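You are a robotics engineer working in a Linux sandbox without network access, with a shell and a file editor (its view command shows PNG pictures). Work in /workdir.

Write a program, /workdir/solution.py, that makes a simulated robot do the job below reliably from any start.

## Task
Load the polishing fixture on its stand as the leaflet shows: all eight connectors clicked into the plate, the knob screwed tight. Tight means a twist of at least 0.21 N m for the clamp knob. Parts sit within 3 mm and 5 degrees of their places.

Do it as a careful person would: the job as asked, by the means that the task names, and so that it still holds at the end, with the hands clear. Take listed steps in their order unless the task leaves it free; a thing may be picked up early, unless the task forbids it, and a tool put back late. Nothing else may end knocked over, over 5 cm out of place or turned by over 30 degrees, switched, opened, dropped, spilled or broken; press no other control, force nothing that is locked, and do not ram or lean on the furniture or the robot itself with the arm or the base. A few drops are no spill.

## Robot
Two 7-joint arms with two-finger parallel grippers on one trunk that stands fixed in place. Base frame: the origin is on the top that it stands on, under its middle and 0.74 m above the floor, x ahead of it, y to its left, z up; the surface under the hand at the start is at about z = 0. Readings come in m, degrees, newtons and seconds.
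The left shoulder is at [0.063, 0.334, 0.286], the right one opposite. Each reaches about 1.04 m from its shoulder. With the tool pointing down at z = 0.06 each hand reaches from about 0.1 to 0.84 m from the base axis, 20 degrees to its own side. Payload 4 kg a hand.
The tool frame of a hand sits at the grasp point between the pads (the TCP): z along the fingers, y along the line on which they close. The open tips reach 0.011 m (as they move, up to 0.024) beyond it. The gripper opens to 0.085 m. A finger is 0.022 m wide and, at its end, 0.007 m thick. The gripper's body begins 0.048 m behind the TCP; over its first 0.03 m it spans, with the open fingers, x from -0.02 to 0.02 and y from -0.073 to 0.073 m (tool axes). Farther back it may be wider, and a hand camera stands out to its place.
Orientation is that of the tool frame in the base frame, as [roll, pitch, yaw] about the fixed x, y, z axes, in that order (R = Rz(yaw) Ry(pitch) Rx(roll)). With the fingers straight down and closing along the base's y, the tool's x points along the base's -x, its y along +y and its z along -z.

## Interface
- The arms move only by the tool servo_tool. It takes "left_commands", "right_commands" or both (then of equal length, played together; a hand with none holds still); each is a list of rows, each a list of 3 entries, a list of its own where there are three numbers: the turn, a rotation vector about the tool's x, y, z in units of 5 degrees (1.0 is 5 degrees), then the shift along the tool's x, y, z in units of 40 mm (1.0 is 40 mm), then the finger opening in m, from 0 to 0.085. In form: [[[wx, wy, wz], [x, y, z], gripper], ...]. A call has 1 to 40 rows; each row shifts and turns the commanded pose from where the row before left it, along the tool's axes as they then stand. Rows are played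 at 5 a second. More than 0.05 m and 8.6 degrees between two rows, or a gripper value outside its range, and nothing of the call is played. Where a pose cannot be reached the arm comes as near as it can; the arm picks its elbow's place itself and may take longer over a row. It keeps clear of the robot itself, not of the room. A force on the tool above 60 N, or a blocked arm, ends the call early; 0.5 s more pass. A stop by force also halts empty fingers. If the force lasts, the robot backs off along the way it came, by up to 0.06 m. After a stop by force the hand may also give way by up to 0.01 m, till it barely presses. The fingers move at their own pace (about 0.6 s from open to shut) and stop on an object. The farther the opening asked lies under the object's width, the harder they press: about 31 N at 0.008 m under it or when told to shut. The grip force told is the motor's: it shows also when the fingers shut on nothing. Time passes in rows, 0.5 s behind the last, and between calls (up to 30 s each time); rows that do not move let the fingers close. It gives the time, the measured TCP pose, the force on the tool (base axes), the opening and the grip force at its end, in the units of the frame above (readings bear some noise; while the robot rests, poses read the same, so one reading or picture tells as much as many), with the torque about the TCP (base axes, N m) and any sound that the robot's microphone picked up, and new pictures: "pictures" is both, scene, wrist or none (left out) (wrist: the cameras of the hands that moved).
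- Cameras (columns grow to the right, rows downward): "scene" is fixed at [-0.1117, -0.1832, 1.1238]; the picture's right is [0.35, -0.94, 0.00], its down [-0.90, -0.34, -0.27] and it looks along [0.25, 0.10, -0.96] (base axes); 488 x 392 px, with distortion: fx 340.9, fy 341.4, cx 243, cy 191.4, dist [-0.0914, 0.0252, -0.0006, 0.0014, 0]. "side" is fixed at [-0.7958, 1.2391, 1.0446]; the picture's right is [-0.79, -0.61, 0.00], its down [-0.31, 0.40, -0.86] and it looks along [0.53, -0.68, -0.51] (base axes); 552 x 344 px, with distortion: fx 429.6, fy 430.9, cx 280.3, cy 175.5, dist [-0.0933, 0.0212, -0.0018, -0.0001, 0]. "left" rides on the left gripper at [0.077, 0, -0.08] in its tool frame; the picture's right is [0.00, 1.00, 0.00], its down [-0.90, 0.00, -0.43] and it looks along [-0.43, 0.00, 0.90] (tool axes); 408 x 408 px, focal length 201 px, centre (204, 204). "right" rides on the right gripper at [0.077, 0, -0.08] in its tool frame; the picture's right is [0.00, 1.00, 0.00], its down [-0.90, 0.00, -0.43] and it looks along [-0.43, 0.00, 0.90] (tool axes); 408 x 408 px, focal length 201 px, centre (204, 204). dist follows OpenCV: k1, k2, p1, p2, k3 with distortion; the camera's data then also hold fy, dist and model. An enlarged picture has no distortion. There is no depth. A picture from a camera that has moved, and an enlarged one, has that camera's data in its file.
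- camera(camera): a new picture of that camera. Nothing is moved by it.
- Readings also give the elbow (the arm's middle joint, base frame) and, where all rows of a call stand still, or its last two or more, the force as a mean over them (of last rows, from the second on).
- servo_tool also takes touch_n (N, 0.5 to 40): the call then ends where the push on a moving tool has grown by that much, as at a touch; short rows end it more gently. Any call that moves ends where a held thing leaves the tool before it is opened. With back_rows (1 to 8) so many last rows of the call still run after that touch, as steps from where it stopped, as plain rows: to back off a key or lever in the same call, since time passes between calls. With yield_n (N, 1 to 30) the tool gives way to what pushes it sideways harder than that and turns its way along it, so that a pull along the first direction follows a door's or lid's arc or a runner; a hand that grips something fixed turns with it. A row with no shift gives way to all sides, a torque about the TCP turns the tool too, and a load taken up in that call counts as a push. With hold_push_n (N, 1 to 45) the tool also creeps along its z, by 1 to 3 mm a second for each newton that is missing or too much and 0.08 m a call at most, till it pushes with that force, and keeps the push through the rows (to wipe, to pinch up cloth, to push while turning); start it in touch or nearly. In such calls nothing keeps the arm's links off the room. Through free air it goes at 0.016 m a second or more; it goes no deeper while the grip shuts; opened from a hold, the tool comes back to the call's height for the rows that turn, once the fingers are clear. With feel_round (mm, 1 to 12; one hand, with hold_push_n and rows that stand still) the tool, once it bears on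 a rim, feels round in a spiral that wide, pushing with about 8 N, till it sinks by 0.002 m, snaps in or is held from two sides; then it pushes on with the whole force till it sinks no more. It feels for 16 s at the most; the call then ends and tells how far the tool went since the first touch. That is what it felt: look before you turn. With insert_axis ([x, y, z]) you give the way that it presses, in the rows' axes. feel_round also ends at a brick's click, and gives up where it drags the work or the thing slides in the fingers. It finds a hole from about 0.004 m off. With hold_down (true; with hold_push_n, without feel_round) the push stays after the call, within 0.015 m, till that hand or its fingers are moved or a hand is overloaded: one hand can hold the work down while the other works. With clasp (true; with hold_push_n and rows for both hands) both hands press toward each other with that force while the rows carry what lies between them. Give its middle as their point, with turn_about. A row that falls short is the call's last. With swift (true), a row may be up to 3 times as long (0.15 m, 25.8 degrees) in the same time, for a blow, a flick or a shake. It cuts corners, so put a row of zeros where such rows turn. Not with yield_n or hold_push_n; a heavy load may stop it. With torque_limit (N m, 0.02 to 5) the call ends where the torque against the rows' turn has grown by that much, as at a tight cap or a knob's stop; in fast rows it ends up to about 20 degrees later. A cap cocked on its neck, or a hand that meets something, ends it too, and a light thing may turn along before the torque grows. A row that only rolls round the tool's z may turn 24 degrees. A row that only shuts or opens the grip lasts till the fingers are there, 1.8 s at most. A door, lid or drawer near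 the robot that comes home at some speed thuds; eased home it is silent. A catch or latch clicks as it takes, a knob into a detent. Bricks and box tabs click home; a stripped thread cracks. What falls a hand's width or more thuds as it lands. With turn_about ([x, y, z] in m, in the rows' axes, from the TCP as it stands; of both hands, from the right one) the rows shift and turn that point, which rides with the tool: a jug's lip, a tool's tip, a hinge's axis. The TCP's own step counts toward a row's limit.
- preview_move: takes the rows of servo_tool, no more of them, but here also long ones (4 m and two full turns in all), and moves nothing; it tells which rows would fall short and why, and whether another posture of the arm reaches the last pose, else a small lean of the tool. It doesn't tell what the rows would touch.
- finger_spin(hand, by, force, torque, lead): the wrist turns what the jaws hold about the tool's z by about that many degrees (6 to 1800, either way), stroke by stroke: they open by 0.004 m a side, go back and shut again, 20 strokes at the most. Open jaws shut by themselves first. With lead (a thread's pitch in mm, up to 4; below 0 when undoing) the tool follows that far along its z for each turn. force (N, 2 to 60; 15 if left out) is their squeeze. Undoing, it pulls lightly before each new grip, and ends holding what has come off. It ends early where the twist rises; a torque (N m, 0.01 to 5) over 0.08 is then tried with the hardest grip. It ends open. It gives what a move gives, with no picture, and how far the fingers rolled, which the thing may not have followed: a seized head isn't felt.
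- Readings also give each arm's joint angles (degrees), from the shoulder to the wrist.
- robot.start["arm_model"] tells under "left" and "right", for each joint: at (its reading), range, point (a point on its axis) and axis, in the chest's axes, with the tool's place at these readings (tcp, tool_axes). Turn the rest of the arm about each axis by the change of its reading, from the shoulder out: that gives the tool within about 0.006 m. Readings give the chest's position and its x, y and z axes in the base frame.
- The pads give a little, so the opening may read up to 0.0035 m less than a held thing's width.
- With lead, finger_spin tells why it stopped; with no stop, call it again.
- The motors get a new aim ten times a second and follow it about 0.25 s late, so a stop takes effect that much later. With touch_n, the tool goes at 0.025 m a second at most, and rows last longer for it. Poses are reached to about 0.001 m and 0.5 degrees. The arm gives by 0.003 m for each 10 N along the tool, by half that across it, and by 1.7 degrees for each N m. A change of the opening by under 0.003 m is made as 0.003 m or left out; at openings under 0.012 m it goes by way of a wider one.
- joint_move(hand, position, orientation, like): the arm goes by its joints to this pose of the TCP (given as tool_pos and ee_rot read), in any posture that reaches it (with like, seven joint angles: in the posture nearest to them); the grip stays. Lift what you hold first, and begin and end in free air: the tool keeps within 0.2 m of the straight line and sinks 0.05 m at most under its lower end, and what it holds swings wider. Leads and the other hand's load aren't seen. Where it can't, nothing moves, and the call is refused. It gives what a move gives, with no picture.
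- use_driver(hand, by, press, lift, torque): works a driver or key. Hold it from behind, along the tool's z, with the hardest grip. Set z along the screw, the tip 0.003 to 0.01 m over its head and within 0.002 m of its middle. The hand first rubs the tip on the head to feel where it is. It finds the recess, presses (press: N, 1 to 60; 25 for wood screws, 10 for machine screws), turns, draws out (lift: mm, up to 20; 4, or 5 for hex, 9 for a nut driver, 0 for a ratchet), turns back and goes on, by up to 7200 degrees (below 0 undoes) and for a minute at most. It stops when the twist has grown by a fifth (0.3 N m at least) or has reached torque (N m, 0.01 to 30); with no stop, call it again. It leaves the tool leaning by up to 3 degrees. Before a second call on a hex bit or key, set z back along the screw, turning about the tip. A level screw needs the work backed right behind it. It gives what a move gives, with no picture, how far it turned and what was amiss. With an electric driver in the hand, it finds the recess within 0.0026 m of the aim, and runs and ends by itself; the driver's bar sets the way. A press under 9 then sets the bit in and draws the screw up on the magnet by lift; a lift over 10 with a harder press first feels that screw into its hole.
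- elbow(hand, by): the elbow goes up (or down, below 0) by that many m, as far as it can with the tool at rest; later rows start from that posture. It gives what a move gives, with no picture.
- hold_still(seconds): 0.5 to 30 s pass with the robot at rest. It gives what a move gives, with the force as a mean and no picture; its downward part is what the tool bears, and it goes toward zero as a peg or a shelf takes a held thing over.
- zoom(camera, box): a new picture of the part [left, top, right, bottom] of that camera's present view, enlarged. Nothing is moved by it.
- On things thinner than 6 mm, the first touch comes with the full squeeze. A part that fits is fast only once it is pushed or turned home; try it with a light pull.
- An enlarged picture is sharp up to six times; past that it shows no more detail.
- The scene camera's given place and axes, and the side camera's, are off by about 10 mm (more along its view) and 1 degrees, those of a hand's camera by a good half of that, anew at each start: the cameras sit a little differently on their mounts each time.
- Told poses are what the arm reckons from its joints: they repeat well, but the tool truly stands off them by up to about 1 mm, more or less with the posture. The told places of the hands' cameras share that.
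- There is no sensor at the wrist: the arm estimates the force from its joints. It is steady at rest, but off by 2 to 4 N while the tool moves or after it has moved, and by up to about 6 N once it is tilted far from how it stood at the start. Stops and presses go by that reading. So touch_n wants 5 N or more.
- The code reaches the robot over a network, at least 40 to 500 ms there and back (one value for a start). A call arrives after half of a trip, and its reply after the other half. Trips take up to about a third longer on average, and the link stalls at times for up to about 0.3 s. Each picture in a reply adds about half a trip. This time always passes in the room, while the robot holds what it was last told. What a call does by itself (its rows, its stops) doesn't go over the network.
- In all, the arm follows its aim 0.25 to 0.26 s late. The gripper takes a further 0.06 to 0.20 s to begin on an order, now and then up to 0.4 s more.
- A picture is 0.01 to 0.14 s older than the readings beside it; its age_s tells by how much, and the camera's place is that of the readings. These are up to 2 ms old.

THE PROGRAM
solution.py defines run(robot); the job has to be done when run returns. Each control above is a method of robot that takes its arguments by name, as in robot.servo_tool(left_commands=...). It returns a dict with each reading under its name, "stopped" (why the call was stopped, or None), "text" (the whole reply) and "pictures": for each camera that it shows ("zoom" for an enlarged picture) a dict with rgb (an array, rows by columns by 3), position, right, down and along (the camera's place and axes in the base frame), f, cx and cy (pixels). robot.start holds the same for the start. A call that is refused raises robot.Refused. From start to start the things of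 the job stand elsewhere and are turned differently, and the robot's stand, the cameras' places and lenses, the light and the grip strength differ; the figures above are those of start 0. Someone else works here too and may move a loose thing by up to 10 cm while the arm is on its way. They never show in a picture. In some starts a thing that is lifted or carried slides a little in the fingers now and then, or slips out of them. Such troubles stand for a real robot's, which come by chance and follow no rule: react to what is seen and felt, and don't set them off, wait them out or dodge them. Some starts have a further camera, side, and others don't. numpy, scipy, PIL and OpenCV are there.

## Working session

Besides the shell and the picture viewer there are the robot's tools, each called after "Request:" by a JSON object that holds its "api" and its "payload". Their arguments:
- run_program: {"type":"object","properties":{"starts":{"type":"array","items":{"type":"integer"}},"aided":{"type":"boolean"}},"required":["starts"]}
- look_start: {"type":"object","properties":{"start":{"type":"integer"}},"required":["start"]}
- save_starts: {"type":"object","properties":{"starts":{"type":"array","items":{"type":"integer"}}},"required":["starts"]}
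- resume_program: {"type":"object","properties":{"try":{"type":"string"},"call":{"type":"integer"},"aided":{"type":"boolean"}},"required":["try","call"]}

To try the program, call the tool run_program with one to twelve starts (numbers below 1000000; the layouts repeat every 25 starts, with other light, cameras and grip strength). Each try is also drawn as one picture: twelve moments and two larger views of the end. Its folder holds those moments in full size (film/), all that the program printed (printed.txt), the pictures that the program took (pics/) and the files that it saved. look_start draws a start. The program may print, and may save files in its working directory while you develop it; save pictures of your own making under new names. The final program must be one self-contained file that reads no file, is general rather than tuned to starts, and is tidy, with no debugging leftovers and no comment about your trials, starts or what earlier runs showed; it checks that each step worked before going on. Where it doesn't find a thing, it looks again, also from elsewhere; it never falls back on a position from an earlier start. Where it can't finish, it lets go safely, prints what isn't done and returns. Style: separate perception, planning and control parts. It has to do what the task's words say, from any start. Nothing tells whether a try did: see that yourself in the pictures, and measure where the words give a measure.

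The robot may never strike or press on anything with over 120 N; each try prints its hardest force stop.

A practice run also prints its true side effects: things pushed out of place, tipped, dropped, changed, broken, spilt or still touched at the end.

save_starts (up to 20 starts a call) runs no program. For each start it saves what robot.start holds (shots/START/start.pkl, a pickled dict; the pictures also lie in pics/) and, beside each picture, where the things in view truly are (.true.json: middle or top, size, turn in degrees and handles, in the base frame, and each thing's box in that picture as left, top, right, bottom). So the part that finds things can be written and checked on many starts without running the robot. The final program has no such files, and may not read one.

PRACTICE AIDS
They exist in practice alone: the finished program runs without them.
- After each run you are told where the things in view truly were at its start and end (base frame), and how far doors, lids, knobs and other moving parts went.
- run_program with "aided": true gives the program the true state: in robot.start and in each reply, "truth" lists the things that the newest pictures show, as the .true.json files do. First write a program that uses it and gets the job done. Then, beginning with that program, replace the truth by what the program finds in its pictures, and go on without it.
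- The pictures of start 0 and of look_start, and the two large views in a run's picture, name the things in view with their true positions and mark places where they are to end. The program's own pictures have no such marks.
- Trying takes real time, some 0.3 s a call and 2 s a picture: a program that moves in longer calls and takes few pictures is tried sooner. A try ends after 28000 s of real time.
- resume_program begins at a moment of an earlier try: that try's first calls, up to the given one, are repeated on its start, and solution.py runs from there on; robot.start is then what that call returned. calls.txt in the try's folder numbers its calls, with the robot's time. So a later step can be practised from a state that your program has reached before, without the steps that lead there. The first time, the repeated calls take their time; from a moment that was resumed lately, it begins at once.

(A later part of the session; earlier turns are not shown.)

```bash
cd /workdir && cat src/a_geom.py src/b_view.py src/c_parts.py
```

```text
"""Load the polishing fixture: plate, eight connectors, boot guide, two ring weights, clamp knob.

The file has four parts. Perception turns pictures into poses of parts, planning turns poses into
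grasps and paths, control drives the arms, and the job runs the steps of the leaflet and checks each.
Lengths are in metres and angles in degrees, unless a name or a docstring says millimetres.
"""
import copy
import itertools
from dataclasses import dataclass, field, replace

import cv2
import numpy as np
from scipy import ndimage
from scipy.optimize import linear_sum_assignment
from scipy.spatial.transform import Rotation

cv2.setNumThreads(1)

MM = 1e-3
UP = np.array([0.0, 0.0, 1.0])
WIDEST = 0.085


# ======================================================================================================
# Geometry
# ======================================================================================================

def frame(position=(0, 0, 0), turn=None):
    pose = np.eye(4)
    pose[:3, 3] = position
    if turn is not None:
        pose[:3, :3] = turn
    return pose


def turning(vector):
    """The matrix of a rotation vector in degrees."""
    return cv2.Rodrigues(np.radians(np.asarray(vector, float)))[0]


def rotations(axis, angles):
    cross = np.cross(np.eye(3), axis)
    angles = np.radians(angles)[..., None, None]
    return np.eye(3) + np.sin(angles) * cross + (1 - np.cos(angles)) * (cross @ cross)


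def turn_vector(turn):
    return Rotation.from_matrix(turn).as_rotvec(degrees=True)


def upright(x, y, z=0.0, yaw=0.0):
    return frame((x, y, z), turning((0, 0, yaw)))


def inverse(pose):
    return frame(-pose[:3, :3].T @ pose[:3, 3], pose[:3, :3].T)


def apply(pose, points):
    return np.asarray(points) @ pose[:3, :3].T + pose[:3, 3]


def shifted(pose, by):
    return frame(pose[:3, 3] + by, pose[:3, :3])


def yaw_of(pose):
    return np.degrees(np.arctan2(pose[1, 0], pose[0, 0]))


def lean_of(pose):
    return np.degrees(np.arccos(np.clip(pose[2, 2], -1, 1)))


def heading(angle):
    return np.array([np.cos(np.radians(angle)), np.sin(np.radians(angle)), 0.0])


def unit(vectors):
    return vectors / np.maximum(np.linalg.norm(vectors, axis=-1, keepdims=True), 1e-12)


def apart(one, other):
    """The level distance between two poses."""
    return np.hypot(*(one[:2, 3] - other[:2, 3]))


def pointing_down(yaw, tilt=0.0):
    """Tool axes with the camera side towards yaw; a positive tilt raises the camera side."""
    return turning((0, 0, yaw)) @ np.diag([1.0, -1.0, -1.0]) @ turning((0, tilt, 0))


def box(x, y, z):
    """The two corners of a box whose ranges are given in millimetres."""
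    return np.sort(np.array([x, y, z], float), axis=1).T * MM


def box_corners(low, high):
    return np.array(list(itertools.product(*zip(low, high))))


def ring_points(radius, height, count=16):
    return np.array([radius * heading(angle) + height * UP for angle in np.arange(count) * 360 / count])


def finger_reach(gap):
    """How far the fingertips stand beyond the TCP."""
    return np.sqrt(57.15 ** 2 - (gap / 2 / MM - 5.6) ** 2) * MM - 32.35 * MM


def finger_boxes(gap):
    """The fingers, their links and the palm as boxes in the tool frame."""
    half, tip, shut = gap / 2 / MM, finger_reach(gap) / MM, 1 - gap / WIDEST
    spans = [(11, (half, half + 7), (tip - 12, tip)), (11, (half, half + 14), (tip - 42, tip - 11)),
             (20, (0, 20), (-80, -48)), (20, (0, 40), (-80, -62))]
    for width, start, end in ((19.5, (half + 8.3, tip - 45.5), (13.2, -77)),
                              (14, (half + 25.7, tip - 51), (62 - 7 * shut, -87 + 24 * shut))):
        joints = np.linspace(start, end, 4)
        for ends in zip(joints, joints[1:]):
            spans.append((width, *zip(np.min(ends, axis=0) - 6.5, np.max(ends, axis=0) + 6.5)))
    return np.array([box((-width, width), side * np.array(y), z) for width, y, z in spans for side in (-1, 1)])


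# ======================================================================================================
# Perception
# ======================================================================================================

CAMERA_MOUNT = frame((0.077, 0.0, -0.0796), np.array([[0, -0.90254, -0.43061], [1, 0, 0], [0, -0.43061, 0.90254]]))


class View:
    """A picture and the camera that took it; a hand's picture also knows where the tool stood."""

    def __init__(self, picture, mount=None, gap=None, drift=np.eye(4)):
        self.image = picture["rgb"].astype(np.float32)
        axes = np.stack([picture["right"], picture["down"], picture["along"]], axis=1)
        self.pose = drift @ frame(picture["position"], Rotation.from_matrix(axes).as_matrix())
        self.tool = None
        if mount is not None:
            self.tool = self.pose @ inverse(CAMERA_MOUNT)
            self.pose = self.tool @ mount
        self.focal = np.array([picture["f"], picture.get("fy", picture["f"])])
        self.centre = np.array([picture["cx"], picture["cy"]]) - 0.5
        self.distortion = picture.get("dist")
        self.size = np.array(self.image.shape[1::-1])
        self.free = np.ones(self.image.shape[:2], np.uint8)
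        if gap is not None:
            for low, high in finger_boxes(gap):
                self.hide(apply(self.tool, box_corners(low - MM, high + MM)))

    @property
    def eye(self):
        return self.pose[:3, 3]

    def hide(self, points):
        """Leave out what lies behind a convex body."""
        pixels = np.clip(self.project(points), -1e4, 1e4)
        cv2.fillConvexPoly(self.free, cv2.convexHull(np.round(pixels).astype(np.int32)), 0)

    def project(self, points):
        local = (points - self.eye) @ self.pose[:3, :3]
        flat = local[..., :2] / np.maximum(local[..., 2:], 1e-4)
        if self.distortion is not None:
            k1, k2, p1, p2, k3 = self.distortion
            x, y = np.moveaxis(np.clip(flat, -2, 2), -1, 0)
            r2 = x * x + y * y
            scale = 1 + r2 * (k1 + r2 * (k2 + r2 * k3))
            flat = np.stack([x * scale + 2 * p1 * x * y + p2 * (r2 + 2 * x * x),
                             y * scale + 2 * p2 * x * y + p1 * (r2 + 2 * y * y)], axis=-1)
        return flat * self.focal + self.centre

    def shows(self, pixels, border=2):
        inside = np.clip(pixels, border, self.size - 1 - border)
        column, row = np.moveaxis(inside.astype(int), -1, 0)
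        return np.all(inside == pixels, axis=-1) & (self.free[row, column] > 0)

    def brightness(self):
        return np.log(self.image.mean(axis=2) + 15)

    def is_blue(self):
        image = cv2.GaussianBlur(self.image, None, 0.8)
        return (image @ np.float32([-0.5, -0.5, 1]) > 0.11 * (image.sum(axis=2) + 30)).astype(np.float32)

    def pixels_per_mm(self, point):
        return self.focal[0] * MM / max((point - self.eye) @ self.pose[:3, 2], 0.01)


def sample(image, pixels):
    return cv2.remap(image, pixels.astype(np.float32), None, cv2.INTER_LINEAR, borderMode=cv2.BORDER_REPLICATE)


class Outline:
    """Sample points on the edges of a part, in its own frame.

    Each has a tangent and an outward normal. Its contrast is 1 where the picture is brighter outside
    the edge, -1 where it is darker and 0 where either can be. Its facing is 1 if the edge shows only
    while its normal faces the camera, -1 if only while it faces away, and 0 if it always shows.
    """

    def __init__(self, *pieces):
        self.rows = np.vstack(pieces)
        self.points = self.rows[:, 0:3] * MM
        self.tangents, self.normals = self.rows[:, 3:6], self.rows[:, 6:9]
        self.contrast, self.facing = self.rows[:, 9], self.rows[:, 10]


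def edge_rows(points, tangents, normals, contrast, facing):
    ones = np.ones((len(points), 1))
    return np.hstack([points, ones * tangents, ones * normals, ones * contrast, ones * facing])


def line_edge(start, end, normal, count, contrast=0, facing=0):
    """Samples on a straight edge given in millimetres."""
    return edge_rows(np.linspace(start, end, count), unit(np.subtract(end, start, dtype=float)), normal, contrast, facing)


def circle_edge(centre, radius, count, contrast=0, facing=0):
    """Samples on a level circle given in millimetres."""
    normals = np.array([heading(angle) for angle in np.arange(count) * 360 / count])
    return edge_rows(np.add(centre, radius * normals), np.cross(UP, normals), normals, contrast, facing)


def polygon_edge(centre, sides, count, contrast=0, facing=0):
    """Samples on a level polygon; each side is (direction, distance, half length) in millimetres."""
    rows = []
    for direction, distance, half in sides:
        normal, along = heading(direction), heading(direction + 90) * half * 0.8
        middle = np.add(centre, normal * distance)
        rows.append(line_edge(middle - along, middle + along, normal, count, contrast, facing))
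    return np.vstack(rows)


def rectangle_edge(centre, length, width, count, contrast=0, facing=0):
    sides = [(0, length / 2, width / 2), (90, width / 2, length / 2), (180, length / 2, width / 2), (270, width / 2, length / 2)]
    return polygon_edge(centre, sides, count, contrast, facing)


def block_edge(centre, length, width, height, count, contrast):
    """The silhouette of a block: its foot on the near sides, its top on the far ones."""
    return np.vstack([rectangle_edge(centre, length, width, count, contrast, 1),
                      rectangle_edge(np.add(centre, height * UP), length, width, count, contrast, -1)])


PROFILE_STEP = 0.5
SLOPE_KERNEL = (lambda s: (s * np.exp(-s * s / 1.3) / np.sum(s * s * np.exp(-s * s / 1.3)))[None])(np.arange(-5, 6) * PROFILE_STEP)
FAINTEST_EDGE = 2.0


def find_edges(view, outline, pose, window):
    """Look across each visible sample for an edge.

    Gives the samples' indices, the normals in the picture, the pixels found and whether one was found.
    """
    points, turn = apply(pose, outline.points), pose[:3, :3].T
    normals = outline.normals @ turn
    pixels = view.project(points)
    visible = view.shows(pixels) & (outline.facing * np.sum((view.eye - points) * normals, axis=1) >= 0)
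    index = np.flatnonzero(visible)
    if not len(index):
        return index, np.zeros((0, 2)), np.zeros((0, 2)), np.zeros(0, bool)
    points, pixels = points[index], pixels[index]
    along = unit(view.project(points + 1e-4 * outline.tangents[index] @ turn) - pixels)
    across = along[:, ::-1] * (1, -1)
    across *= np.where(np.sum(across * (view.project(points + 1e-4 * normals[index]) - pixels), axis=1) < 0, -1, 1)[:, None]
    reach = int(window / PROFILE_STEP) + 6
    offsets = np.arange(-reach, reach + 1) * PROFILE_STEP
    line = pixels[:, None] + across[:, None] * offsets[:, None]
    profile = sum(sample(view.image, line + side * along[:, None]) for side in (-1.2, 0, 1.2)) / 3
    slope = cv2.filter2D(profile, -1, SLOPE_KERNEL)[:, 5:-5]
    strength = np.sqrt(np.mean(slope ** 2, axis=2))
    left, middle, right, offsets = strength[:, :-2], strength[:, 1:-1], strength[:, 2:], offsets[6:-6]
    peak = (middle >= left) & (middle > right) & (middle > FAINTEST_EDGE)
    peak &= outline.contrast[index, None] * slope[:, 1:-1].sum(axis=2) >= 0
    merit = peak * np.sqrt(middle) * np.exp(-0.5 * (offsets / window) ** 2)
    best = np.arange(len(index)), merit.argmax(axis=1)
    nudge = 0.5 * (left[best] - right[best]) / np.minimum(left[best] - 2 * middle[best] + right[best], -1e-6)
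    found = pixels + across * (offsets[best[1]] + PROFILE_STEP * np.clip(nudge, -1, 1))[:, None]
    return index, across, found, peak[best]


@dataclass
class Fit:
    """A fitted pose, the share of the visible samples that lie on an edge, and the share that is visible."""
    pose: np.ndarray
    score: float
    seen: float


def fit_outline(views, outline, pose, spread, windows, axes=None, tolerance=0.8):
    """Move an outline onto the edges in the views.

    spread tells how far the pose may be off along (mm) and about (degrees) the given axes, the base's
    by default. windows are the pixels searched to either side, round by round.
    """
    axes = np.eye(3) if axes is None else axes
    spread = np.maximum(spread, 1e-4)
    change = np.zeros(6)

    def moved(by):
        return frame(pose[:3, 3] + axes @ by[:3] * MM, turning(axes @ by[3:]) @ pose[:3, :3])

    def misses(by):
        at = moved(by)
        return np.concatenate([np.sum((view.project(apply(at, outline.points[index])) - found) * across, axis=1)
                               for view, (index, across, found, _) in zip(views, edges)])

    for window in windows:
        edges = [find_edges(view, outline, moved(change), window) for view in views]
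        found_any = np.concatenate([edge[3] for edge in edges])
        if found_any.sum() < 5:
            return Fit(moved(change), 0.0, 0.0)
        miss = misses(change)
        jacobian = np.stack([(misses(change + 0.01 * step) - miss) / 0.01 for step in np.eye(6)], axis=1)
        step = np.zeros(6)
        for scale in window * np.array([1.0, 0.5, 0.3, 0.2, 0.15, 0.15]):
            weight = found_any / (1 + ((miss + jacobian @ step) / scale) ** 2) ** 2 / max(scale, 0.6) ** 2
            normal = (jacobian.T * weight) @ jacobian + np.diag(spread ** -2.0)
            step = -np.linalg.solve(normal, (jacobian.T * weight) @ miss + change / spread ** 2)
        change += step
    on_edge = found_any & (np.abs(misses(change)) < tolerance)
    expected = len(views) * np.sum(np.where(outline.facing == 0, 1.0, 0.5))
    return Fit(moved(change), float(on_edge.mean()), len(on_edge) / expected)


SOCKET_SPOTS = np.array([48 * heading(22.5 + 45 * k) for k in range(8)])
SLOT_SPOTS = np.array([(42 * (k - 1.5), 0, 0) for k in range(4)])


def slab_edge(length, width, height, chamfer, count, contrast):
    return block_edge((0, 0, chamfer), length, width, height - 2 * chamfer, count, contrast)


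def pedestal_edge(height, distance):
    return polygon_edge((0, 0, height), [(11.25 + 22.5 * k, distance, 7.2) for k in range(16)], 2, -1)


def ring_outline(radius):
    return Outline(circle_edge((0, 0, 13.8), radius - 0.1, 48), circle_edge((0, 0, 14), 6.7, 20, 1, -1),
                   circle_edge((0, 0, 14), 6.7, 20, 0, 1))


STAND_OUTLINE = Outline(slab_edge(160, 110, 8, 2, 18, 1), pedestal_edge(30, 36.3), pedestal_edge(29, 37.3))
PLATE_OUTLINE = Outline(circle_edge((0, 0, 10), 64.92, 80, 0, -1), circle_edge((0, 0, 10), 64.92, 40, 0, 1),
                        *[block_edge(spot + 10 * UP, 15.22, 14.2, 3, 4, 1) for spot in SOCKET_SPOTS],
                        *[circle_edge((side * 26, 0, 10), 4.58, 12) for side in (-1, 1)])
GUIDE_OUTLINE = Outline(circle_edge((0, 0, 4), 62, 80, 0, -1), circle_edge((0, 0, 0), 62, 80, 0, 1),
                        *[circle_edge(spot + 4 * UP, 5.25, 12, 1) for spot in SOCKET_SPOTS])
HOLDER_OUTLINE = Outline(slab_edge(170, 44, 8, 1.5, 12, 0),
                         *[block_edge(spot + 8 * UP, 16.78, 15.8, 9, 4, -1) for spot in SLOT_SPOTS])
KNOB_OUTLINE = Outline(circle_edge((0, 0, 15), 15.7, 60, 1, -1), circle_edge((0, 0, 5), 15.8, 60, 1, 1))


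def open_fingers_outline(gap):
    """The edges of both open fingertips that the hand's own camera sees, in the tool frame."""
    half = gap / 2 / MM
    pieces = []
    for side in (-1, 1):
        def at(x, out, z):
            return x, side * (half + out), z
        pieces += [line_edge(at(-10.73, 0, -24), at(-10.73, 0, 4), (-1, 0, 0), 20, 1),
                   line_edge(at(-5.5, 0, 11.32), at(5.5, 0, 11.32), (0, 0, 1), 10, 1),
                   line_edge(at(11.24, 1.53, -24.5), at(11.24, 1.5, 3), (0, side, 0), 20, 1),
                   line_edge(at(11.24, 6.57, -24.5), at(11.24, 6.53, -3), (0, side, 0), 16, -1),
                   line_edge(at(11.24, 2, -26), at(11.24, 5.5, -26), (0, 0, 1), 8),
                   line_edge(at(9.7, 1.5, 10), at(9.7, 5.5, 10), (0, 0, 1), 8),
                   line_edge(at(6.5, 14.17, -22), at(6.5, 14.15, -12), (0, side, 0), 8, 1)]
    return Outline(*pieces)


def edge_support(view, channel, outline, poses, reach):
    """For each pose, how well a channel of the picture changes across the outline, reach pixels to either side."""
    grey = cv2.GaussianBlur(channel, None, reach / 2)
    turns = poses[:, :3, :3].transpose(0, 2, 1)
    points, normals = outline.points @ turns + poses[:, None, :3, 3], outline.normals @ turns
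    pixels = view.project(points)
    across = unit(view.project(points + 1e-4 * outline.tangents @ turns) - pixels)[..., ::-1] * (1, -1)
    across *= np.sign(np.sum(across * (view.project(points + 1e-4 * normals) - pixels), axis=-1, keepdims=True)) * reach
    step = sample(grey, pixels + across) - sample(grey, pixels - across)
    step = np.where(outline.contrast == 0, np.abs(step), outline.contrast * step)
    visible = view.shows(pixels) & (outline.facing * np.sum((view.eye - points) * normals, axis=-1) >= 0)
    return np.mean(np.tanh(step / 0.3) * visible, axis=1)


def find_mount(pictures, gap):
    """Where the camera truly sits on the hand, from enlarged pictures of the open fingers."""
    views = [View(picture, CAMERA_MOUNT) for picture in pictures]
    outline, tool = open_fingers_outline(gap), views[0].tool
    steps = np.arange(-8, 9) * 1.5 * MM
    shifts = np.array(list(itertools.product(steps, steps, steps))) @ views[0].pose[:3, :3].T
    poses = np.array([shifted(tool, shift) for shift in shifts])
    support = sum(edge_support(view, view.brightness(), outline, poses, 5) for view in views)
    fits = [fit_outline(views, outline, poses[k], (5, 5, 5, 0.7, 0.7, 0.7), (8, 6, 4, 3, 2, 2), tool[:3, :3])
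            for k in np.argsort(-support)[:3]]
    best = max(fits, key=lambda fit: fit.score)
    return inverse(best.pose) @ views[0].pose, best.score


def board_outline():
    foot, top, side = np.array(LEAFLET_FOOT), np.array(LEAFLET_TOP), np.array([210.0, 0, 0])
    up = unit(top - foot)
    return Outline(line_edge(foot - 0.95 * side, foot + 0.95 * side, -up, 30), line_edge(top - 0.95 * side, top + 0.95 * side, up, 20),
                   *[line_edge(foot + sign * side + 10 * up, top + sign * side - 10 * up, (sign, 0, 0), 20) for sign in (-1, 1)])


LEAFLET_FOOT, LEAFLET_TOP = (0, -96.5, 2), (0, 54.5, 265)


@dataclass(frozen=True, eq=False)
class Kind:
    """What a kind of part looks like. size is length, width and height in mm; it repeats after period degrees."""
    name: str
    size: tuple
    period: float
    outline: Outline
    is_round: bool = True

    @property
    def radius(self):
        return (self.size[0] if self.is_round else np.hypot(*self.size[:2])) / 2 * MM

    def covers(self, point):
        """Whether a point, given in the part's frame, lies over its footprint."""
        return np.hypot(*point[:2]) < self.radius if self.is_round else np.all(np.abs(point[:2]) < np.multiply(self.size[:2], MM / 2))

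    def hull(self, grow=0.0):
        """Points that enclose the part, with grow mm to spare."""
        length, width, height = np.add(self.size, (2 * grow, 2 * grow, grow))
        if self.name == "polishing plate":
            return np.vstack([ring_points(length / 2, 0), ring_points(length / 2, 13), ring_points(6 + grow, height)]) * MM
        if self.is_round:
            return np.vstack([ring_points(length / 2, 0), ring_points(length / 2, min(height, 18) if length < 100 else 4)]) * MM
        return box_corners((-length / 2, -width / 2, -grow), (length / 2, width / 2, height)) * MM


STAND = Kind("stand", (160, 110, 40), 180, STAND_OUTLINE, False)
HOLDER = Kind("connector holder", (170, 44, 17), 180, HOLDER_OUTLINE, False)
PLATE = Kind("polishing plate", (130, 130, 95), 180, PLATE_OUTLINE)
GUIDE = Kind("boot guide", (124, 124, 28.5), 45, GUIDE_OUTLINE)
LARGE_RING = Kind("large ring weight", (56, 56, 14), 0, ring_outline(28))
SMALL_RING = Kind("small ring weight", (42, 42, 14), 0, ring_outline(21))
KNOB = Kind("clamp knob", (32, 32, 18), 0, KNOB_OUTLINE)
CONNECTOR = Kind("connector", (9, 8, 55), 180, None, False)
LEAFLET = Kind("leaflet", (420, 193, 265), 360, board_outline(), False)
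```

```bash
cd /workdir && cat src/d_search.py src/d2_conn.py src/e_world.py
```

```text
def mat_share(view):
    """For each pixel, how much it looks like the bench mat: the greenest wide surface in the picture."""
    image = cv2.GaussianBlur(view.image, None, 0.7)
    light = image.sum(axis=2) + 1
    tint = image / light[..., None]
    green = (tint @ (-0.6, 1, -0.4)) * (view.free > 0) * (light > 150)
    seeds = green >= np.percentile(green, 90)
    off = np.linalg.norm(tint - np.median(tint[seeds], axis=0), axis=2)
    return np.clip((0.04 - off) / 0.015, 0, 1).astype(np.float32) * (light > 0.42 * np.median(light[seeds]))


class TableMap:
    """A view laid flat on the table: 1 where something lies, -1 on the bare mat, 0 where it isn't shown."""

    def __init__(self, view, centre, reach, cell=2.5 * MM, height=8 * MM):
        steps = np.arange(-reach, reach, cell)
        self.cell, self.slack = cell, (1.5 + 1.2 / view.pixels_per_mm(np.append(centre[:2], 0))) * MM
        self.points = np.stack(np.broadcast_arrays(centre[0] + steps, centre[1] + steps[:, None], height), axis=-1)
        pixels = view.project(self.points)
        self.filled = ((1 - 2 * sample(mat_share(view), pixels)) * view.shows(pixels)).astype(np.float32)

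    def stencil(self, length, width, is_round, yaw, band=12 * MM):
        half = int((np.hypot(length, width) / 2 + self.slack + band) / self.cell) + 1
        y, x = np.mgrid[-half:half + 1, -half:half + 1] * self.cell
        along, across, _ = np.moveaxis(np.stack([x, y, 0 * x], axis=-1) @ turning((0, 0, yaw)), -1, 0)
        out = np.hypot(x, y) - length / 2 if is_round else np.maximum(np.abs(along) - length / 2, np.abs(across) - width / 2)
        inside = np.clip(-out / self.slack, 0, 1) * (out > -band)
        around = np.clip(out / self.slack - 0.3, 0, 1) * (out < self.slack + band)
        return ((inside / inside.sum() - around / around.sum()) / 2).astype(np.float32)

    def guesses(self, kind, count=3, least=0.6):
        """The poses at which the kind's footprint stands out best against the mat."""
        yaws = [0] if kind.is_round else np.arange(0, 180, 6)
        length, width = np.array(kind.size[:2]) * MM
        match = np.array([cv2.filter2D(self.filled, -1, self.stencil(length, width, kind.is_round, yaw),
                                       borderType=cv2.BORDER_CONSTANT) for yaw in yaws])
        best, poses = match.max(axis=0), []
        while len(poses) < count and best.max() > least:
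            row, column = np.unravel_index(best.argmax(), best.shape)
            poses.append(upright(*self.points[row, column, :2], 0, yaws[match[:, row, column].argmax()]))
            best[np.linalg.norm(self.points - self.points[row, column], axis=-1) < max(0.7 * width, 0.04)] = 0
        return poses


def fit_on_table(view, kind, pose, any_yaw=False):
    """Fit a part that stands upright within a few millimetres of the pose."""
    scale = view.pixels_per_mm(pose[:3, 3])
    starts = [pose]
    if any_yaw and kind.is_round and kind.period:
        shifts = list(itertools.product((-2 * MM, 0, 2 * MM), repeat=2))
        poses = np.array([pose @ upright(x, y, 0, yaw) for yaw in np.arange(0, 45, 3) for x, y in shifts])
        best = poses[edge_support(view, view.brightness(), kind.outline, poses, max(1.5, 2 * scale)).argmax()]
        starts = [best @ upright(0, 0, 0, yaw) for yaw in np.arange(0, kind.period, 45)]
    windows = np.maximum(np.array([5, 3, 1.5, 0.8, 0.5]) * scale, 2)
    spread = (4, 4, 0.7, 0, 0, 4 if kind.period else 0)
    fits = [fit_outline([view], kind.outline, start, spread, windows, tolerance=max(0.6, 0.3 * scale)) for start in starts]
    return max(fits, key=lambda fit: fit.score)


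def guess_leaflet(view):
    """The pose at which the board's foot and sides stand out best against the mat, facing the robot's side."""
    rows = LEAFLET.outline.rows
    sparse = Outline(rows[(rows[:, 2] < 150)][::2])
    sparse.contrast[:] = 1
    mat = mat_share(view) * 0.4
    spots = np.array(list(itertools.product(np.arange(0.1, 0.9, 0.02), np.arange(-0.6, 0.6, 0.02), [0])))
    found = []
    for yaw in np.arange(-170, -10, 4):
        poses = np.tile(upright(0, 0, 0, yaw), (len(spots), 1, 1))
        poses[:, :3, 3] = spots
        support = edge_support(view, mat, sparse, poses, 16 * view.pixels_per_mm(np.array([0.4, 0, 0])))
        found.append((support.max(), poses[support.argmax()]))
    return [pose for _, pose in sorted(found, key=lambda pair: -pair[0])[:4]]


def fit_leaflet(views, pose, off):
    scale = min(view.pixels_per_mm(pose[:3, 3]) for view in views)
    windows = np.maximum(off * scale * np.array([1, 0.6, 0.35, 0.2, 0.1, 0.05]), 2)
    return fit_outline(views, LEAFLET.outline, pose, (off, off, off / 3, 0, 0, off / 8), windows, tolerance=1.2)


def mat_corners(view):
    """The corners of the part of the mat that the view shows, counter-clockwise."""
    table = TableMap(view, (0.3, 0), 1.1, 5 * MM, 0.0)
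    bare = cv2.morphologyEx((table.filled < -0.8).astype(np.uint8), cv2.MORPH_OPEN, np.ones((4, 4)))
    count, labels, stats, _ = cv2.connectedComponentsWithStats(bare)
    wide = [k for k in range(1, count) if stats[k, cv2.CC_STAT_AREA] * table.cell ** 2 > 0.006]
    hull = cv2.convexHull(table.points[np.isin(labels, wide)][:, :2].astype(np.float32))
    return cv2.approxPolyDP(hull, 0.012, True)[:, 0].astype(float)


def bench_frame(stand, leaflet):
    """The stand's frame, which is square with the bench, turned so that y points to the leaflet's side."""
    return stand @ upright(0, 0, 0, 0 if stand[:3, 1] @ leaflet[:3, 1] > 0 else 180)


def find_partition(corners, bench, leaflet):
    """The frame of the partition, which stands behind both the mat and the leaflet; y points through it."""
    feet = apply(leaflet, [(-0.21, 0.1, 0), (0.21, 0.1, 0)])[:, :2]
    return bench @ upright(0, np.max((np.vstack([corners, feet]) - bench[:2, 3]) @ bench[:2, 1]))


def placed_outline(kind, pose):
    rows = kind.outline.rows.copy()
    rows[:, 0:3] = apply(pose, kind.outline.points) / MM
    rows[:, 3:6], rows[:, 6:9] = kind.outline.tangents @ pose[:3, :3].T, kind.outline.normals @ pose[:3, :3].T
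    return rows


def find_drift(view, landmarks):
    """The move that takes a fixed camera from its told place to the one from which it sees the (kind, pose) landmarks."""
    eye = frame(view.eye)
    outline = Outline(*[placed_outline(kind, inverse(eye) @ pose) for kind, pose in landmarks])
    coarse = Outline(outline.rows[::3])
    steps = np.arange(-12, 13) * 4 * MM
    poses = np.array([shifted(eye, (x, y, 0)) for x in steps for y in steps])
    start = poses[edge_support(view, view.brightness(), coarse, poses, 2).argmax()]
    fit = fit_outline([view], outline, start, (10, 10, 15, 0.6, 0.6, 0.8), (5, 4, 3, 2, 2))
    return eye @ inverse(fit.pose), fit.score


CONNECTOR_BODY = np.vstack([box_corners((-4.5, -4, 0) + cut, (4.5, 4, 24.5) - cut) for cut in 0.7 * (1 - np.eye(3))])
CONNECTOR_BOOT = np.vstack([ring_points(4.0, 26), ring_points(3.9, 34), ring_points(1.8, 55)])


def connector_outline(view, pose):
    """The silhouette of a connector's body and boot tip as this view sees it, and the near edge of its shoulder."""
    eye = apply(inverse(pose), view.eye) / MM

    def pixels(points):
        return view.project(apply(pose, points * MM)).astype(np.float32)

    rows = []
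    for piece, other in ((CONNECTOR_BODY, CONNECTOR_BOOT), (CONNECTOR_BOOT, CONNECTOR_BODY)):
        corners, cover = piece[cv2.convexHull(pixels(piece), returnPoints=False)[:, 0]], cv2.convexHull(pixels(other))
        for start, end in zip(corners, np.roll(corners, 1, axis=0)):
            count = round(np.linalg.norm(end - start) / 1.2)
            if count and (piece is CONNECTOR_BODY or start[2] == end[2] == 55):
                normal, inset = unit(np.cross(end - start, eye - start)), (end - start) / count / 2
                edge = line_edge(start + inset, end - inset, normal * np.sign(normal @ (start - piece.mean(axis=0))), count)
                rows += [row for row, pixel in zip(edge, pixels(edge[:, :3])) if cv2.pointPolygonTest(cover, tuple(map(float, pixel)), True) < -2]
    side = round(np.arctan2(eye[1], eye[0]) / np.pi * 2) % 4
    if abs(eye[2] - 24.5) < 3 * np.hypot(*eye[:2]):
        rows += list(polygon_edge(24.5 * UP, [(90 * side, (3.8, 3.3)[side % 2], 2.5)], 5, 1))
    return Outline(*rows)


def shows_connector(view, pose):
    """Whether the view is blue all along a connector at this pose; None if it can't see there."""
    pixels = view.project(apply(pose, np.outer(np.linspace(14, 42, 15), UP) * MM))
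    pixels = pixels[view.shows(pixels)]
    return bool(sample(view.is_blue(), pixels[None]).mean() > 0.7) if len(pixels) > 5 else None


def slid_poses(tool, pose, step):
    """The poses that a held part has after sliding along the pads and swinging about the line between them, and by how much."""
    pads = tool @ frame((0, 0, 0.018))
    slides = np.array(list(itertools.product(np.arange(-6, 6.1, step), np.arange(-8, 12.1, step), np.arange(-12, 12.1, step) * 2.5)))
    moves = np.tile(np.eye(4), (len(slides), 1, 1))
    moves[:, :3, :3], moves[:, [0, 2], 3] = rotations(np.eye(3)[1], slides[:, 2]), slides[:, :2] * MM
    return pads @ moves @ inverse(pads) @ pose, slides


def fit_between_pads(view, outline, pose, reach, twist):
    scale = view.pixels_per_mm(pose[:3, 3])
    windows = np.maximum(np.array([reach, 0.6 * reach, 0.7, 0.4, 0.3]) * scale, 2)
    return fit_outline([view], outline, pose, (1.5, 0.8, 1.5, 0.7, 3, twist), windows, view.tool[:3, :3], max(0.7, 0.17 * scale))


def fit_held_connector(view, pose, gap):
    """Fit a held connector, starting from where the blue between the fingers begins and ends."""
    def bearings(points):
        x, _, z = np.moveaxis((points - view.eye) @ view.tool[:3, :3], -1, 0)
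        return np.degrees(np.arctan2(-x, z))

    line = apply(view.tool, np.column_stack([np.linspace(0.03, -0.12, 900), np.zeros(900), np.full(900, 0.02)]))
    pixels = view.project(line)
    runs, _ = ndimage.label(ndimage.median_filter(sample(view.is_blue(), pixels[None])[0] > 0.5, 9))
    run = runs[np.abs(bearings(line) - bearings(apply(pose, 20 * MM * UP))).argmin()]
    if not run:
        return Fit(pose, 0.0, 0.0)
    poses, slides = slid_poses(view.tool, pose, 0.5)
    seen = bearings(line[runs == run])
    corners = np.vstack([CONNECTOR_BODY, CONNECTOR_BOOT[::4]]) * MM
    spans = bearings(corners @ poses[:, :3, :3].transpose(0, 2, 1) + poses[:, None, :3, 3])
    misses = (spans.min(axis=1) - seen.min()) ** 2 + (spans.max(axis=1) - seen.max()) ** 2
    unlikely = np.linalg.norm(slides / (1, 2, 4), axis=1)
    view = copy.copy(view)
    view.free = np.ones_like(view.free)
    for side in (-1, 1):
        view.hide(apply(view.tool, [(x * MM, side * (gap / 2 + out * MM), finger_reach(gap) - back * MM)
                                    for x, back in ((-11, 36), (11, 36), (11, 2), (6, -0.5), (-11, 0)) for out in (-0.7, 7)]))
    start = poses[np.argmin(misses / 0.25 ** 2 + unlikely)]
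    return fit_between_pads(view, connector_outline(view, start), start, 1.0, 0.7)


def fit_held(view, kind, pose, gap):
    """Fit a part that was last seen at this pose in the fingers."""
    if kind is CONNECTOR:
        return fit_held_connector(view, pose, gap)
    fit = fit_between_pads(view, kind.outline, pose, 2.5, 2)
    if fit.score < 0.7:
        poses = slid_poses(view.tool, pose, 2)[0]
        support = edge_support(view, view.brightness(), kind.outline, poses, max(1.5, 1.2 * view.pixels_per_mm(pose[:3, 3])))
        other = max((fit_between_pads(view, kind.outline, poses[k], 2.5, 2) for k in np.argsort(-support)[:6]), key=lambda one: one.score)
        return other if other.score > fit.score + 0.1 else fit
    return fit


@dataclass(eq=False)
class Thing:
    """A part and its place, in the base frame or in that of what carries it: another part or a hand."""
    kind: Kind
    place: np.ndarray
    carrier: object = None

    @property
    def pose(self):
        return self.place if self.carrier is None else self.carrier.pose @ self.place

    def put(self, pose, carrier=None):
        self.place, self.carrier = pose if carrier is None else inverse(carrier.pose) @ pose, carrier


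@dataclass
class World:
    """What is known of the bench: the things whose places are known, and those that are still to be found."""
    things: list = field(default_factory=list)
    lost: list = field(default_factory=list)
    mat: np.ndarray = None
    partition: np.ndarray = None

    def all(self, kind):
        return [thing for thing in self.things if thing.kind is kind]

    def one(self, kind):
        return next(iter(self.all(kind)), None)

    def on(self, carrier):
        return [thing for thing in self.things if thing.carrier is carrier]

    def lose(self, thing):
        self.things.remove(thing)
        self.lost.append(thing)

    def find(self, thing, pose, carrier=None):
        thing.put(pose, carrier)
        self.lost.remove(thing)
        self.things.append(thing)
```

```bash
cd /workdir && cat src/f_arm.py
```

```text
# ======================================================================================================
# Planning
# ======================================================================================================

TWISTS = np.array([0, -20, 20, -45, 45, -70, 70, -100, 100])
JOINT_SPEED = 20.0
FAR = 0.03


class Kinematics:
    """An arm's joints, built from the model that the robot tells; it stands straight up with all joints at zero."""

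    def __init__(self, model, chest):
        self.limits = np.array(model["range"], float)
        self.axes, self.points = unit(np.array(model["axis"], float)), apply(chest, model["point"])
        self.home = chest @ frame(model["tcp"], Rotation.from_matrix(np.transpose(model["tool_axes"])).as_matrix())
        self.axes = self.axes @ chest[:3, :3].T
        (self.home,), (self.points,), (self.axes,) = self.forward(-np.array([model["at"]]))
        self.shoulder = self.points[1]
        self.upper, self.fore = np.diff(self.points[[1, 3, 5], 2])
        self.hand = np.linalg.norm(self.home[:3, 3] - self.points[5])

    def forward(self, joints, count=7):
        """The tool's poses and the joints' points and axes, with the first count joints turned."""
        turn, shift = np.tile(np.eye(3), (len(joints), 1, 1)), np.zeros((len(joints), 3))
        points, axes = np.zeros((2, len(joints), 7, 3))
        for k in range(7):
            points[:, k], axes[:, k] = turn @ self.points[k] + shift, turn @ self.axes[k]
            if k < count:
                turn = turn @ rotations(self.axes[k], joints[:, k])
                shift = points[:, k] - turn @ self.points[k]
        tools = np.tile(np.eye(4), (len(joints), 1, 1))
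        tools[:, :3, :3], tools[:, :3, 3] = turn @ self.home[:3, :3], turn @ self.home[:3, 3] + shift
        return tools, points, axes

    def solve(self, tools, twists):
        """The joint angles that reach the tools' poses with the third joint at twists; nan where there are none."""
        wrists = tools[:, :3, 3] - self.hand * tools[:, :3, 2]
        x, y, z = (wrists - self.shoulder).T
        sign = np.sign(self.axes[:, 2])
        bend = np.arccos(np.clip((x * x + y * y + z * z - self.upper ** 2 - self.fore ** 2) / (2 * self.upper * self.fore), -1, 0.995))
        swing = np.radians(twists) * sign[2]
        ahead, aside = self.fore * np.sin(bend) * (np.cos(swing), np.sin(swing))
        level = np.sqrt(np.maximum(x * x + y * y - aside ** 2, 1e-6))
        joints = np.zeros((len(tools), 7))
        joints[:, :4] = np.degrees([sign[0] * (np.arctan2(y, x) - np.arctan2(aside, level)),
                                    np.arctan2(level, z) - np.arctan2(ahead, self.upper + self.fore * np.cos(bend)),
                                    np.radians(twists), bend]).T
        for _ in range(3):
            _, points, axes = self.forward(joints, 4)
            slopes = np.cross(axes[:, [0, 1, 3]], points[:, 5:6] - points[:, [0, 1, 3]])
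            step = np.linalg.solve(slopes @ slopes.transpose(0, 2, 1) + 1e-6 * np.eye(3), slopes @ (wrists - points[:, 5])[..., None])
            joints[:, [0, 1, 3]] += np.clip(np.degrees(step[..., 0]), -15, 15)
        straight, points, _ = self.forward(joints, 4)
        rest = self.home[:3, :3] @ straight[:, :3, :3].transpose(0, 2, 1) @ tools[:, :3, :3] @ self.home[:3, :3].T
        joints[:, 4:] = np.degrees([sign[4] * np.arctan2(rest[:, 1, 2], rest[:, 0, 2]), np.arccos(np.clip(rest[:, 2, 2], -1, 1)),
                                    sign[6] * np.arctan2(rest[:, 2, 1], -rest[:, 2, 0])]).T
        joints[np.linalg.norm(wrists - points[:, 5], axis=1) > MM] = np.nan
        return joints

    def postures(self, tools):
        """For each pose, the joint angles of each twist with the wrist bent either way."""
        joints = self.solve(np.repeat(tools, len(TWISTS), axis=0), np.tile(TWISTS, len(tools))).reshape(len(tools), -1, 7)
        flipped = joints * (1, 1, 1, 1, 1, -1, 1) + (0, 0, 0, 0, 180, 0, 180)
        return (np.concatenate([joints, flipped], axis=1) + 180) % 360 - 180

    def strain(self, joints):
        """What a posture costs for being near a joint's end or a straight wrist or elbow; inf if it is too near."""
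        room = np.minimum(joints - self.limits[:, 0], self.limits[:, 1] - joints) / (6, 6, 6, 2.5, 6, 4, 8)
        room = np.concatenate([room, np.abs(joints[..., [3, 5]]) / (18, 11)], axis=-1)
        cost = 6 * np.sum(np.clip(1.5 - room / 2, 0, 1) ** 2, axis=-1) + np.abs(joints[..., 2]) / 45
        return np.where(np.all(room > 1, axis=-1), cost, np.inf)


def balls(points, radius):
    """Obstacles are balls: rows of x, y, z and radius. These are given in millimetres."""
    points = np.reshape(points, (-1, 3))
    return np.column_stack([points, np.broadcast_to(radius, len(points))]) * MM


def rod_balls(start, end, radius):
    return balls(np.linspace(start, end, int(np.linalg.norm(np.subtract(end, start)) / (0.7 * np.min(radius))) + 2), radius)


def sheet_balls(corner, one, other, radius):
    """A parallelogram from its corner along two sides."""
    steps = [np.linspace(0, 1, int(np.linalg.norm(side) / (1.4 * radius)) + 2) for side in (one, other)]
    return balls([np.add(corner, np.multiply(a, one) + np.multiply(b, other)) for a, b in itertools.product(*steps)], radius)


def disc_balls(radius, height, size):
    rings = np.linspace(0, radius - 0.75 * size, int(radius / size / 1.3) + 1)
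    return balls([ring * heading(angle) + height * UP for ring in rings
                  for angle in np.linspace(0, 360, int(5 * ring / size) + 1, endpoint=False)], size)


def moved_balls(pose, group, grow=0.0):
    return np.column_stack([apply(pose, group[:, :3]), group[:, 3] + grow])


def leaflet_balls():
    side, back = np.array([205.0, 0, 0]), np.array([0, 90.0, 0])
    foot, top = np.add(LEAFLET_FOOT, (0, 6, -3)), np.add(LEAFLET_TOP, (0, 4, -5))
    cheeks = [rod_balls(sign * side + foot + share * (top - foot), sign * side + back + share * (top - back), 13)[::2]
              for sign in (-1, 1) for share in np.linspace(0, 0.9, 12)]
    return np.vstack([sheet_balls(foot - side, 2 * side, top - foot, 13), sheet_balls(back - 0.9 * side, 1.8 * side, top - back - 20 * UP, 28), *cheeks])


BODIES = {
    STAND: np.vstack([sheet_balls((-73, -48, -2), (146, 0, 0), (0, 96, 0), 12), disc_balls(39, 23, 10), balls([(-26, 0, 35), (26, 0, 35)], 6)]),
    HOLDER: np.vstack([sheet_balls((-79, -16, 0), (158, 0, 0), (0, 32, 0), 9), balls(SLOT_SPOTS + 8 * UP, 11)]),
    PLATE: np.vstack([disc_balls(65, 5, 8), balls((0, 0, 18), 14), rod_balls((0, 0, 30), (0, 0, 78), 6.5), rod_balls((0, 0, 84), (0, 0, 91), 4.7)]),
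    GUIDE: np.vstack([disc_balls(62, -1, 7), balls([(0, 0, 10), (0, 0, 14)], 16)]),
    LARGE_RING: disc_balls(28, 6, 9),
    SMALL_RING: disc_balls(21, 6, 9),
    KNOB: balls((0, 0, 5), 17),
    CONNECTOR: np.vstack([rod_balls((0, 0, 4), (0, 0, 21), 5.8), rod_balls((0, 0, 27), (0, 0, 40), 4), rod_balls((0, 0, 44), (0, 0, 53), 2.8)]),
    LEAFLET: leaflet_balls(),
}
PARTITION = sheet_balls((-900, 25, 0), (1800, 0, 0), (0, 0, 320), 45)
MAST = np.vstack([disc_balls(52, 25, 25), sheet_balls((-95, -10, 80), (130, 0, 0), (0, 20, 0), 28),
                  rod_balls((-10, 0, 100), (-160, 0, 710), 26), rod_balls((-160, 0, 710), (-140, 0, 850), 30), balls((-130, 0, 880), 90)])
HAND_BODY = np.array([box((-40, 40), (-40, 40), (-130, -78)), box((0, 70), (-22, 22), (-120, -86)), box((55, 108), (-24, 24), (-118, -70)),
                      box((0, 86), (-56, 56), (-175, -128)), box((-55, 0), (-30, 30), (-122, -80))])
LINK_RADII = np.array([0.055, 0.052, 0.048])


def link_ends(tools, points):
    """The ends of upper arm, forearm and wrist."""
    return np.concatenate([points[:, [1, 3, 5]], (tools[:, :3, 3] - 0.135 * tools[:, :3, 2])[:, None]], axis=1)


def hand_room(tools, gap, obstacles):
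    """For each pose, the distance from the hand to the nearest obstacle, up to FAR. Each pose may have its own."""
    boxes = np.vstack([finger_boxes(gap), HAND_BODY])
    local = (obstacles[..., :3] - tools[:, None, :3, 3]) @ tools[:, :3, :3]
    radii = np.broadcast_to(obstacles[..., 3], local.shape[:2])
    outside = np.maximum(boxes[:, 0].min(axis=0) - local, local - boxes[:, 1].max(axis=0)).max(axis=-1)
    near = np.nonzero(outside < radii + FAR)
    points, least = local[near].astype(np.float32), np.inf
    for low, high in boxes.astype(np.float32):
        least = np.minimum(least, np.sum(np.square(points - np.clip(points, low, high)), axis=-1))
    room = np.full(len(tools), FAR)
    np.minimum.at(room, near[0], np.sqrt(least) - radii[near])
    return room


def hand_height(tools, gap):
    """For each pose, the height of the hand's lowest corner."""
    boxes = np.vstack([finger_boxes(gap), HAND_BODY])
    return tools[:, 2, 3] + np.min(tools[:, 2, :3] @ boxes.mean(axis=1).T - np.abs(tools[:, 2, :3]) @ (boxes[:, 1] - boxes[:, 0]).T / 2, axis=1)


def rod_room(starts, ends, obstacles):
    """For each rod, the distance from its axis to the nearest obstacle."""
    lengths = np.linalg.norm(ends - starts, axis=1, keepdims=True)
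    ways, centres = (ends - starts) / lengths, obstacles[:, :3]
    along = ways @ centres.T - np.sum(ways * starts, axis=1, keepdims=True)
    square = np.sum(centres ** 2, axis=1) - 2 * starts @ centres.T + np.sum(starts ** 2, axis=1, keepdims=True)
    nearest = np.clip(along, 0, lengths)
    return np.min(np.sqrt(np.abs(square - 2 * along * nearest + nearest ** 2)) - obstacles[:, 3], axis=1, initial=1.0)


def load_room(poses, kind, obstacles, floor):
    """For each pose of a carried part, its distance to the nearest obstacle or the floor, up to FAR."""
    local = (obstacles[:, :3] - poses[:, None, :3, 3]) @ poses[:, :3, :3]
    half = kind.size[2] * MM / 2
    aside = np.maximum(np.hypot(local[..., 0], local[..., 1]) - kind.radius, 0)
    room = np.hypot(aside, np.maximum(np.abs(local[..., 2] - half) - half, 0)) - obstacles[:, 3]
    lowest = poses[:, 2, 3] + np.minimum(2 * half * poses[:, 2, 2], 0) - kind.radius * np.hypot(poses[:, 2, 0], poses[:, 2, 1])
    return np.minimum(room.min(axis=1, initial=FAR), lowest - floor)


def column_balls(kinematics):
    return rod_balls(kinematics.points[0] * (1, 1, 0) / MM, kinematics.shoulder / MM, 52)


def arm_balls(kinematics, joints):
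    """An arm as an obstacle to the other one."""
    tools, points, _ = kinematics.forward(np.array([joints]))
    ends = link_ends(tools, points)[0] / MM
    hand = balls([(0, 0, -110), (75, 0, -100), (55, 0, -150), (0, 45, -55), (0, -45, -55), (0, 35, -10), (0, -35, -10)], 55)
    return np.vstack([column_balls(kinematics), moved_balls(tools[0], hand), *[rod_balls(a, b, 62) for a, b in zip(ends, ends[1:])]])


class Space:
    """The room that one arm has among obstacles."""

    def __init__(self, kinematics, obstacles, floor=0.0):
        self.kinematics, self.floor = kinematics, floor
        self.others = obstacles[obstacles[:, 2] + obstacles[:, 3] > 0.1]
        self.obstacles = np.vstack([obstacles, column_balls(kinematics)])

    def links_room(self, joints, gap):
        """The room of the links, among the obstacles and to the arm's own hand."""
        tools, points, _ = self.kinematics.forward(joints)
        ends = link_ends(tools, points)
        tall = np.vstack([self.others, column_balls(self.kinematics)])
        rooms = [rod_room(ends[:, k], ends[:, k + 1], tall if k else self.others) - LINK_RADII[k] for k in range(3)]
        upper_arm = np.linspace(ends[:, 0], ends[:, 1], 7, axis=1)
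        upper_arm = np.concatenate([upper_arm, np.full((len(joints), 7, 1), LINK_RADII[0])], axis=2)
        return np.min([*rooms, hand_room(tools, gap, upper_arm), ends[..., 2].min(axis=1) - 0.06], axis=0)

    def room(self, joints, gap, load=None):
        """The room of the whole arm; load is the kind of a carried part and its pose in the tool frame."""
        tools = self.kinematics.forward(joints)[0]
        low, high = tools[:, :3, 3].min(axis=0) - 0.3, tools[:, :3, 3].max(axis=0) + 0.3
        near = self.obstacles[np.all((self.obstacles[:, :3] > low) & (self.obstacles[:, :3] < high), axis=1)]
        rooms = [self.links_room(joints, gap), hand_room(tools, gap, near), hand_height(tools, gap) - self.floor]
        if load:
            rooms.append(load_room(tools @ load[1], load[0], near, self.floor))
        return np.min(rooms, axis=0)

    def approaches(self, tools, rises, gap):
        """Postures from which the hand can come straight down by rises to the tools' poses.

        Gives their costs, inf where it can't, and the joint angles at the top: one row of them for each pose.
        """
        def raised(share):
            poses = tools.copy()
            poses[:, 2, 3] += share * rises
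            return poses

        levels = np.array([self.kinematics.postures(raised(share)) for share in (0, 0.5, 1)])
        cost = self.kinematics.strain(levels).max(axis=0)
        cost[~(np.abs(np.diff(levels, axis=0)).max(axis=(0, 3)) < 40)] = np.inf
        heights = hand_height(tools, gap)
        cost[heights < self.floor - MM] = np.inf
        for index in np.flatnonzero(np.isfinite(cost).any(axis=1)):
            near = np.linalg.norm(self.obstacles[:, :2] - tools[index, :2, 3], axis=1) - self.obstacles[:, 3] < 0.22
            near &= self.obstacles[:, 2] + self.obstacles[:, 3] > heights[index]
            column = np.array([shifted(tools[index], share * rises[index] * UP) for share in (0, 0.06, 0.14, 0.26, 0.45, 0.7, 1)])
            cost[index] += crowding(hand_room(column, gap, self.obstacles[near]).min(), 1.5 * MM, 8 * MM)
        open_ones = np.nonzero(np.isfinite(cost))
        for level in levels[[0, 2]]:
            for chunk in np.array_split(np.arange(len(open_ones[0])), len(open_ones[0]) // 500 + 1):
                where = open_ones[0][chunk], open_ones[1][chunk]
                cost[where] += crowding(self.links_room(level[where], gap), 8 * MM, FAR) / 2
        return cost, np.nan_to_num(levels[2])


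def crowding(room, least, ample):
    """What it costs to have only this much room."""
    return np.where(room < least, np.inf, 12 * np.clip((ample - room) / (ample - least), 0, 1) ** 2)


def travel_time(starts, ends):
    return np.abs(ends - starts).max(axis=-1) / JOINT_SPEED
```

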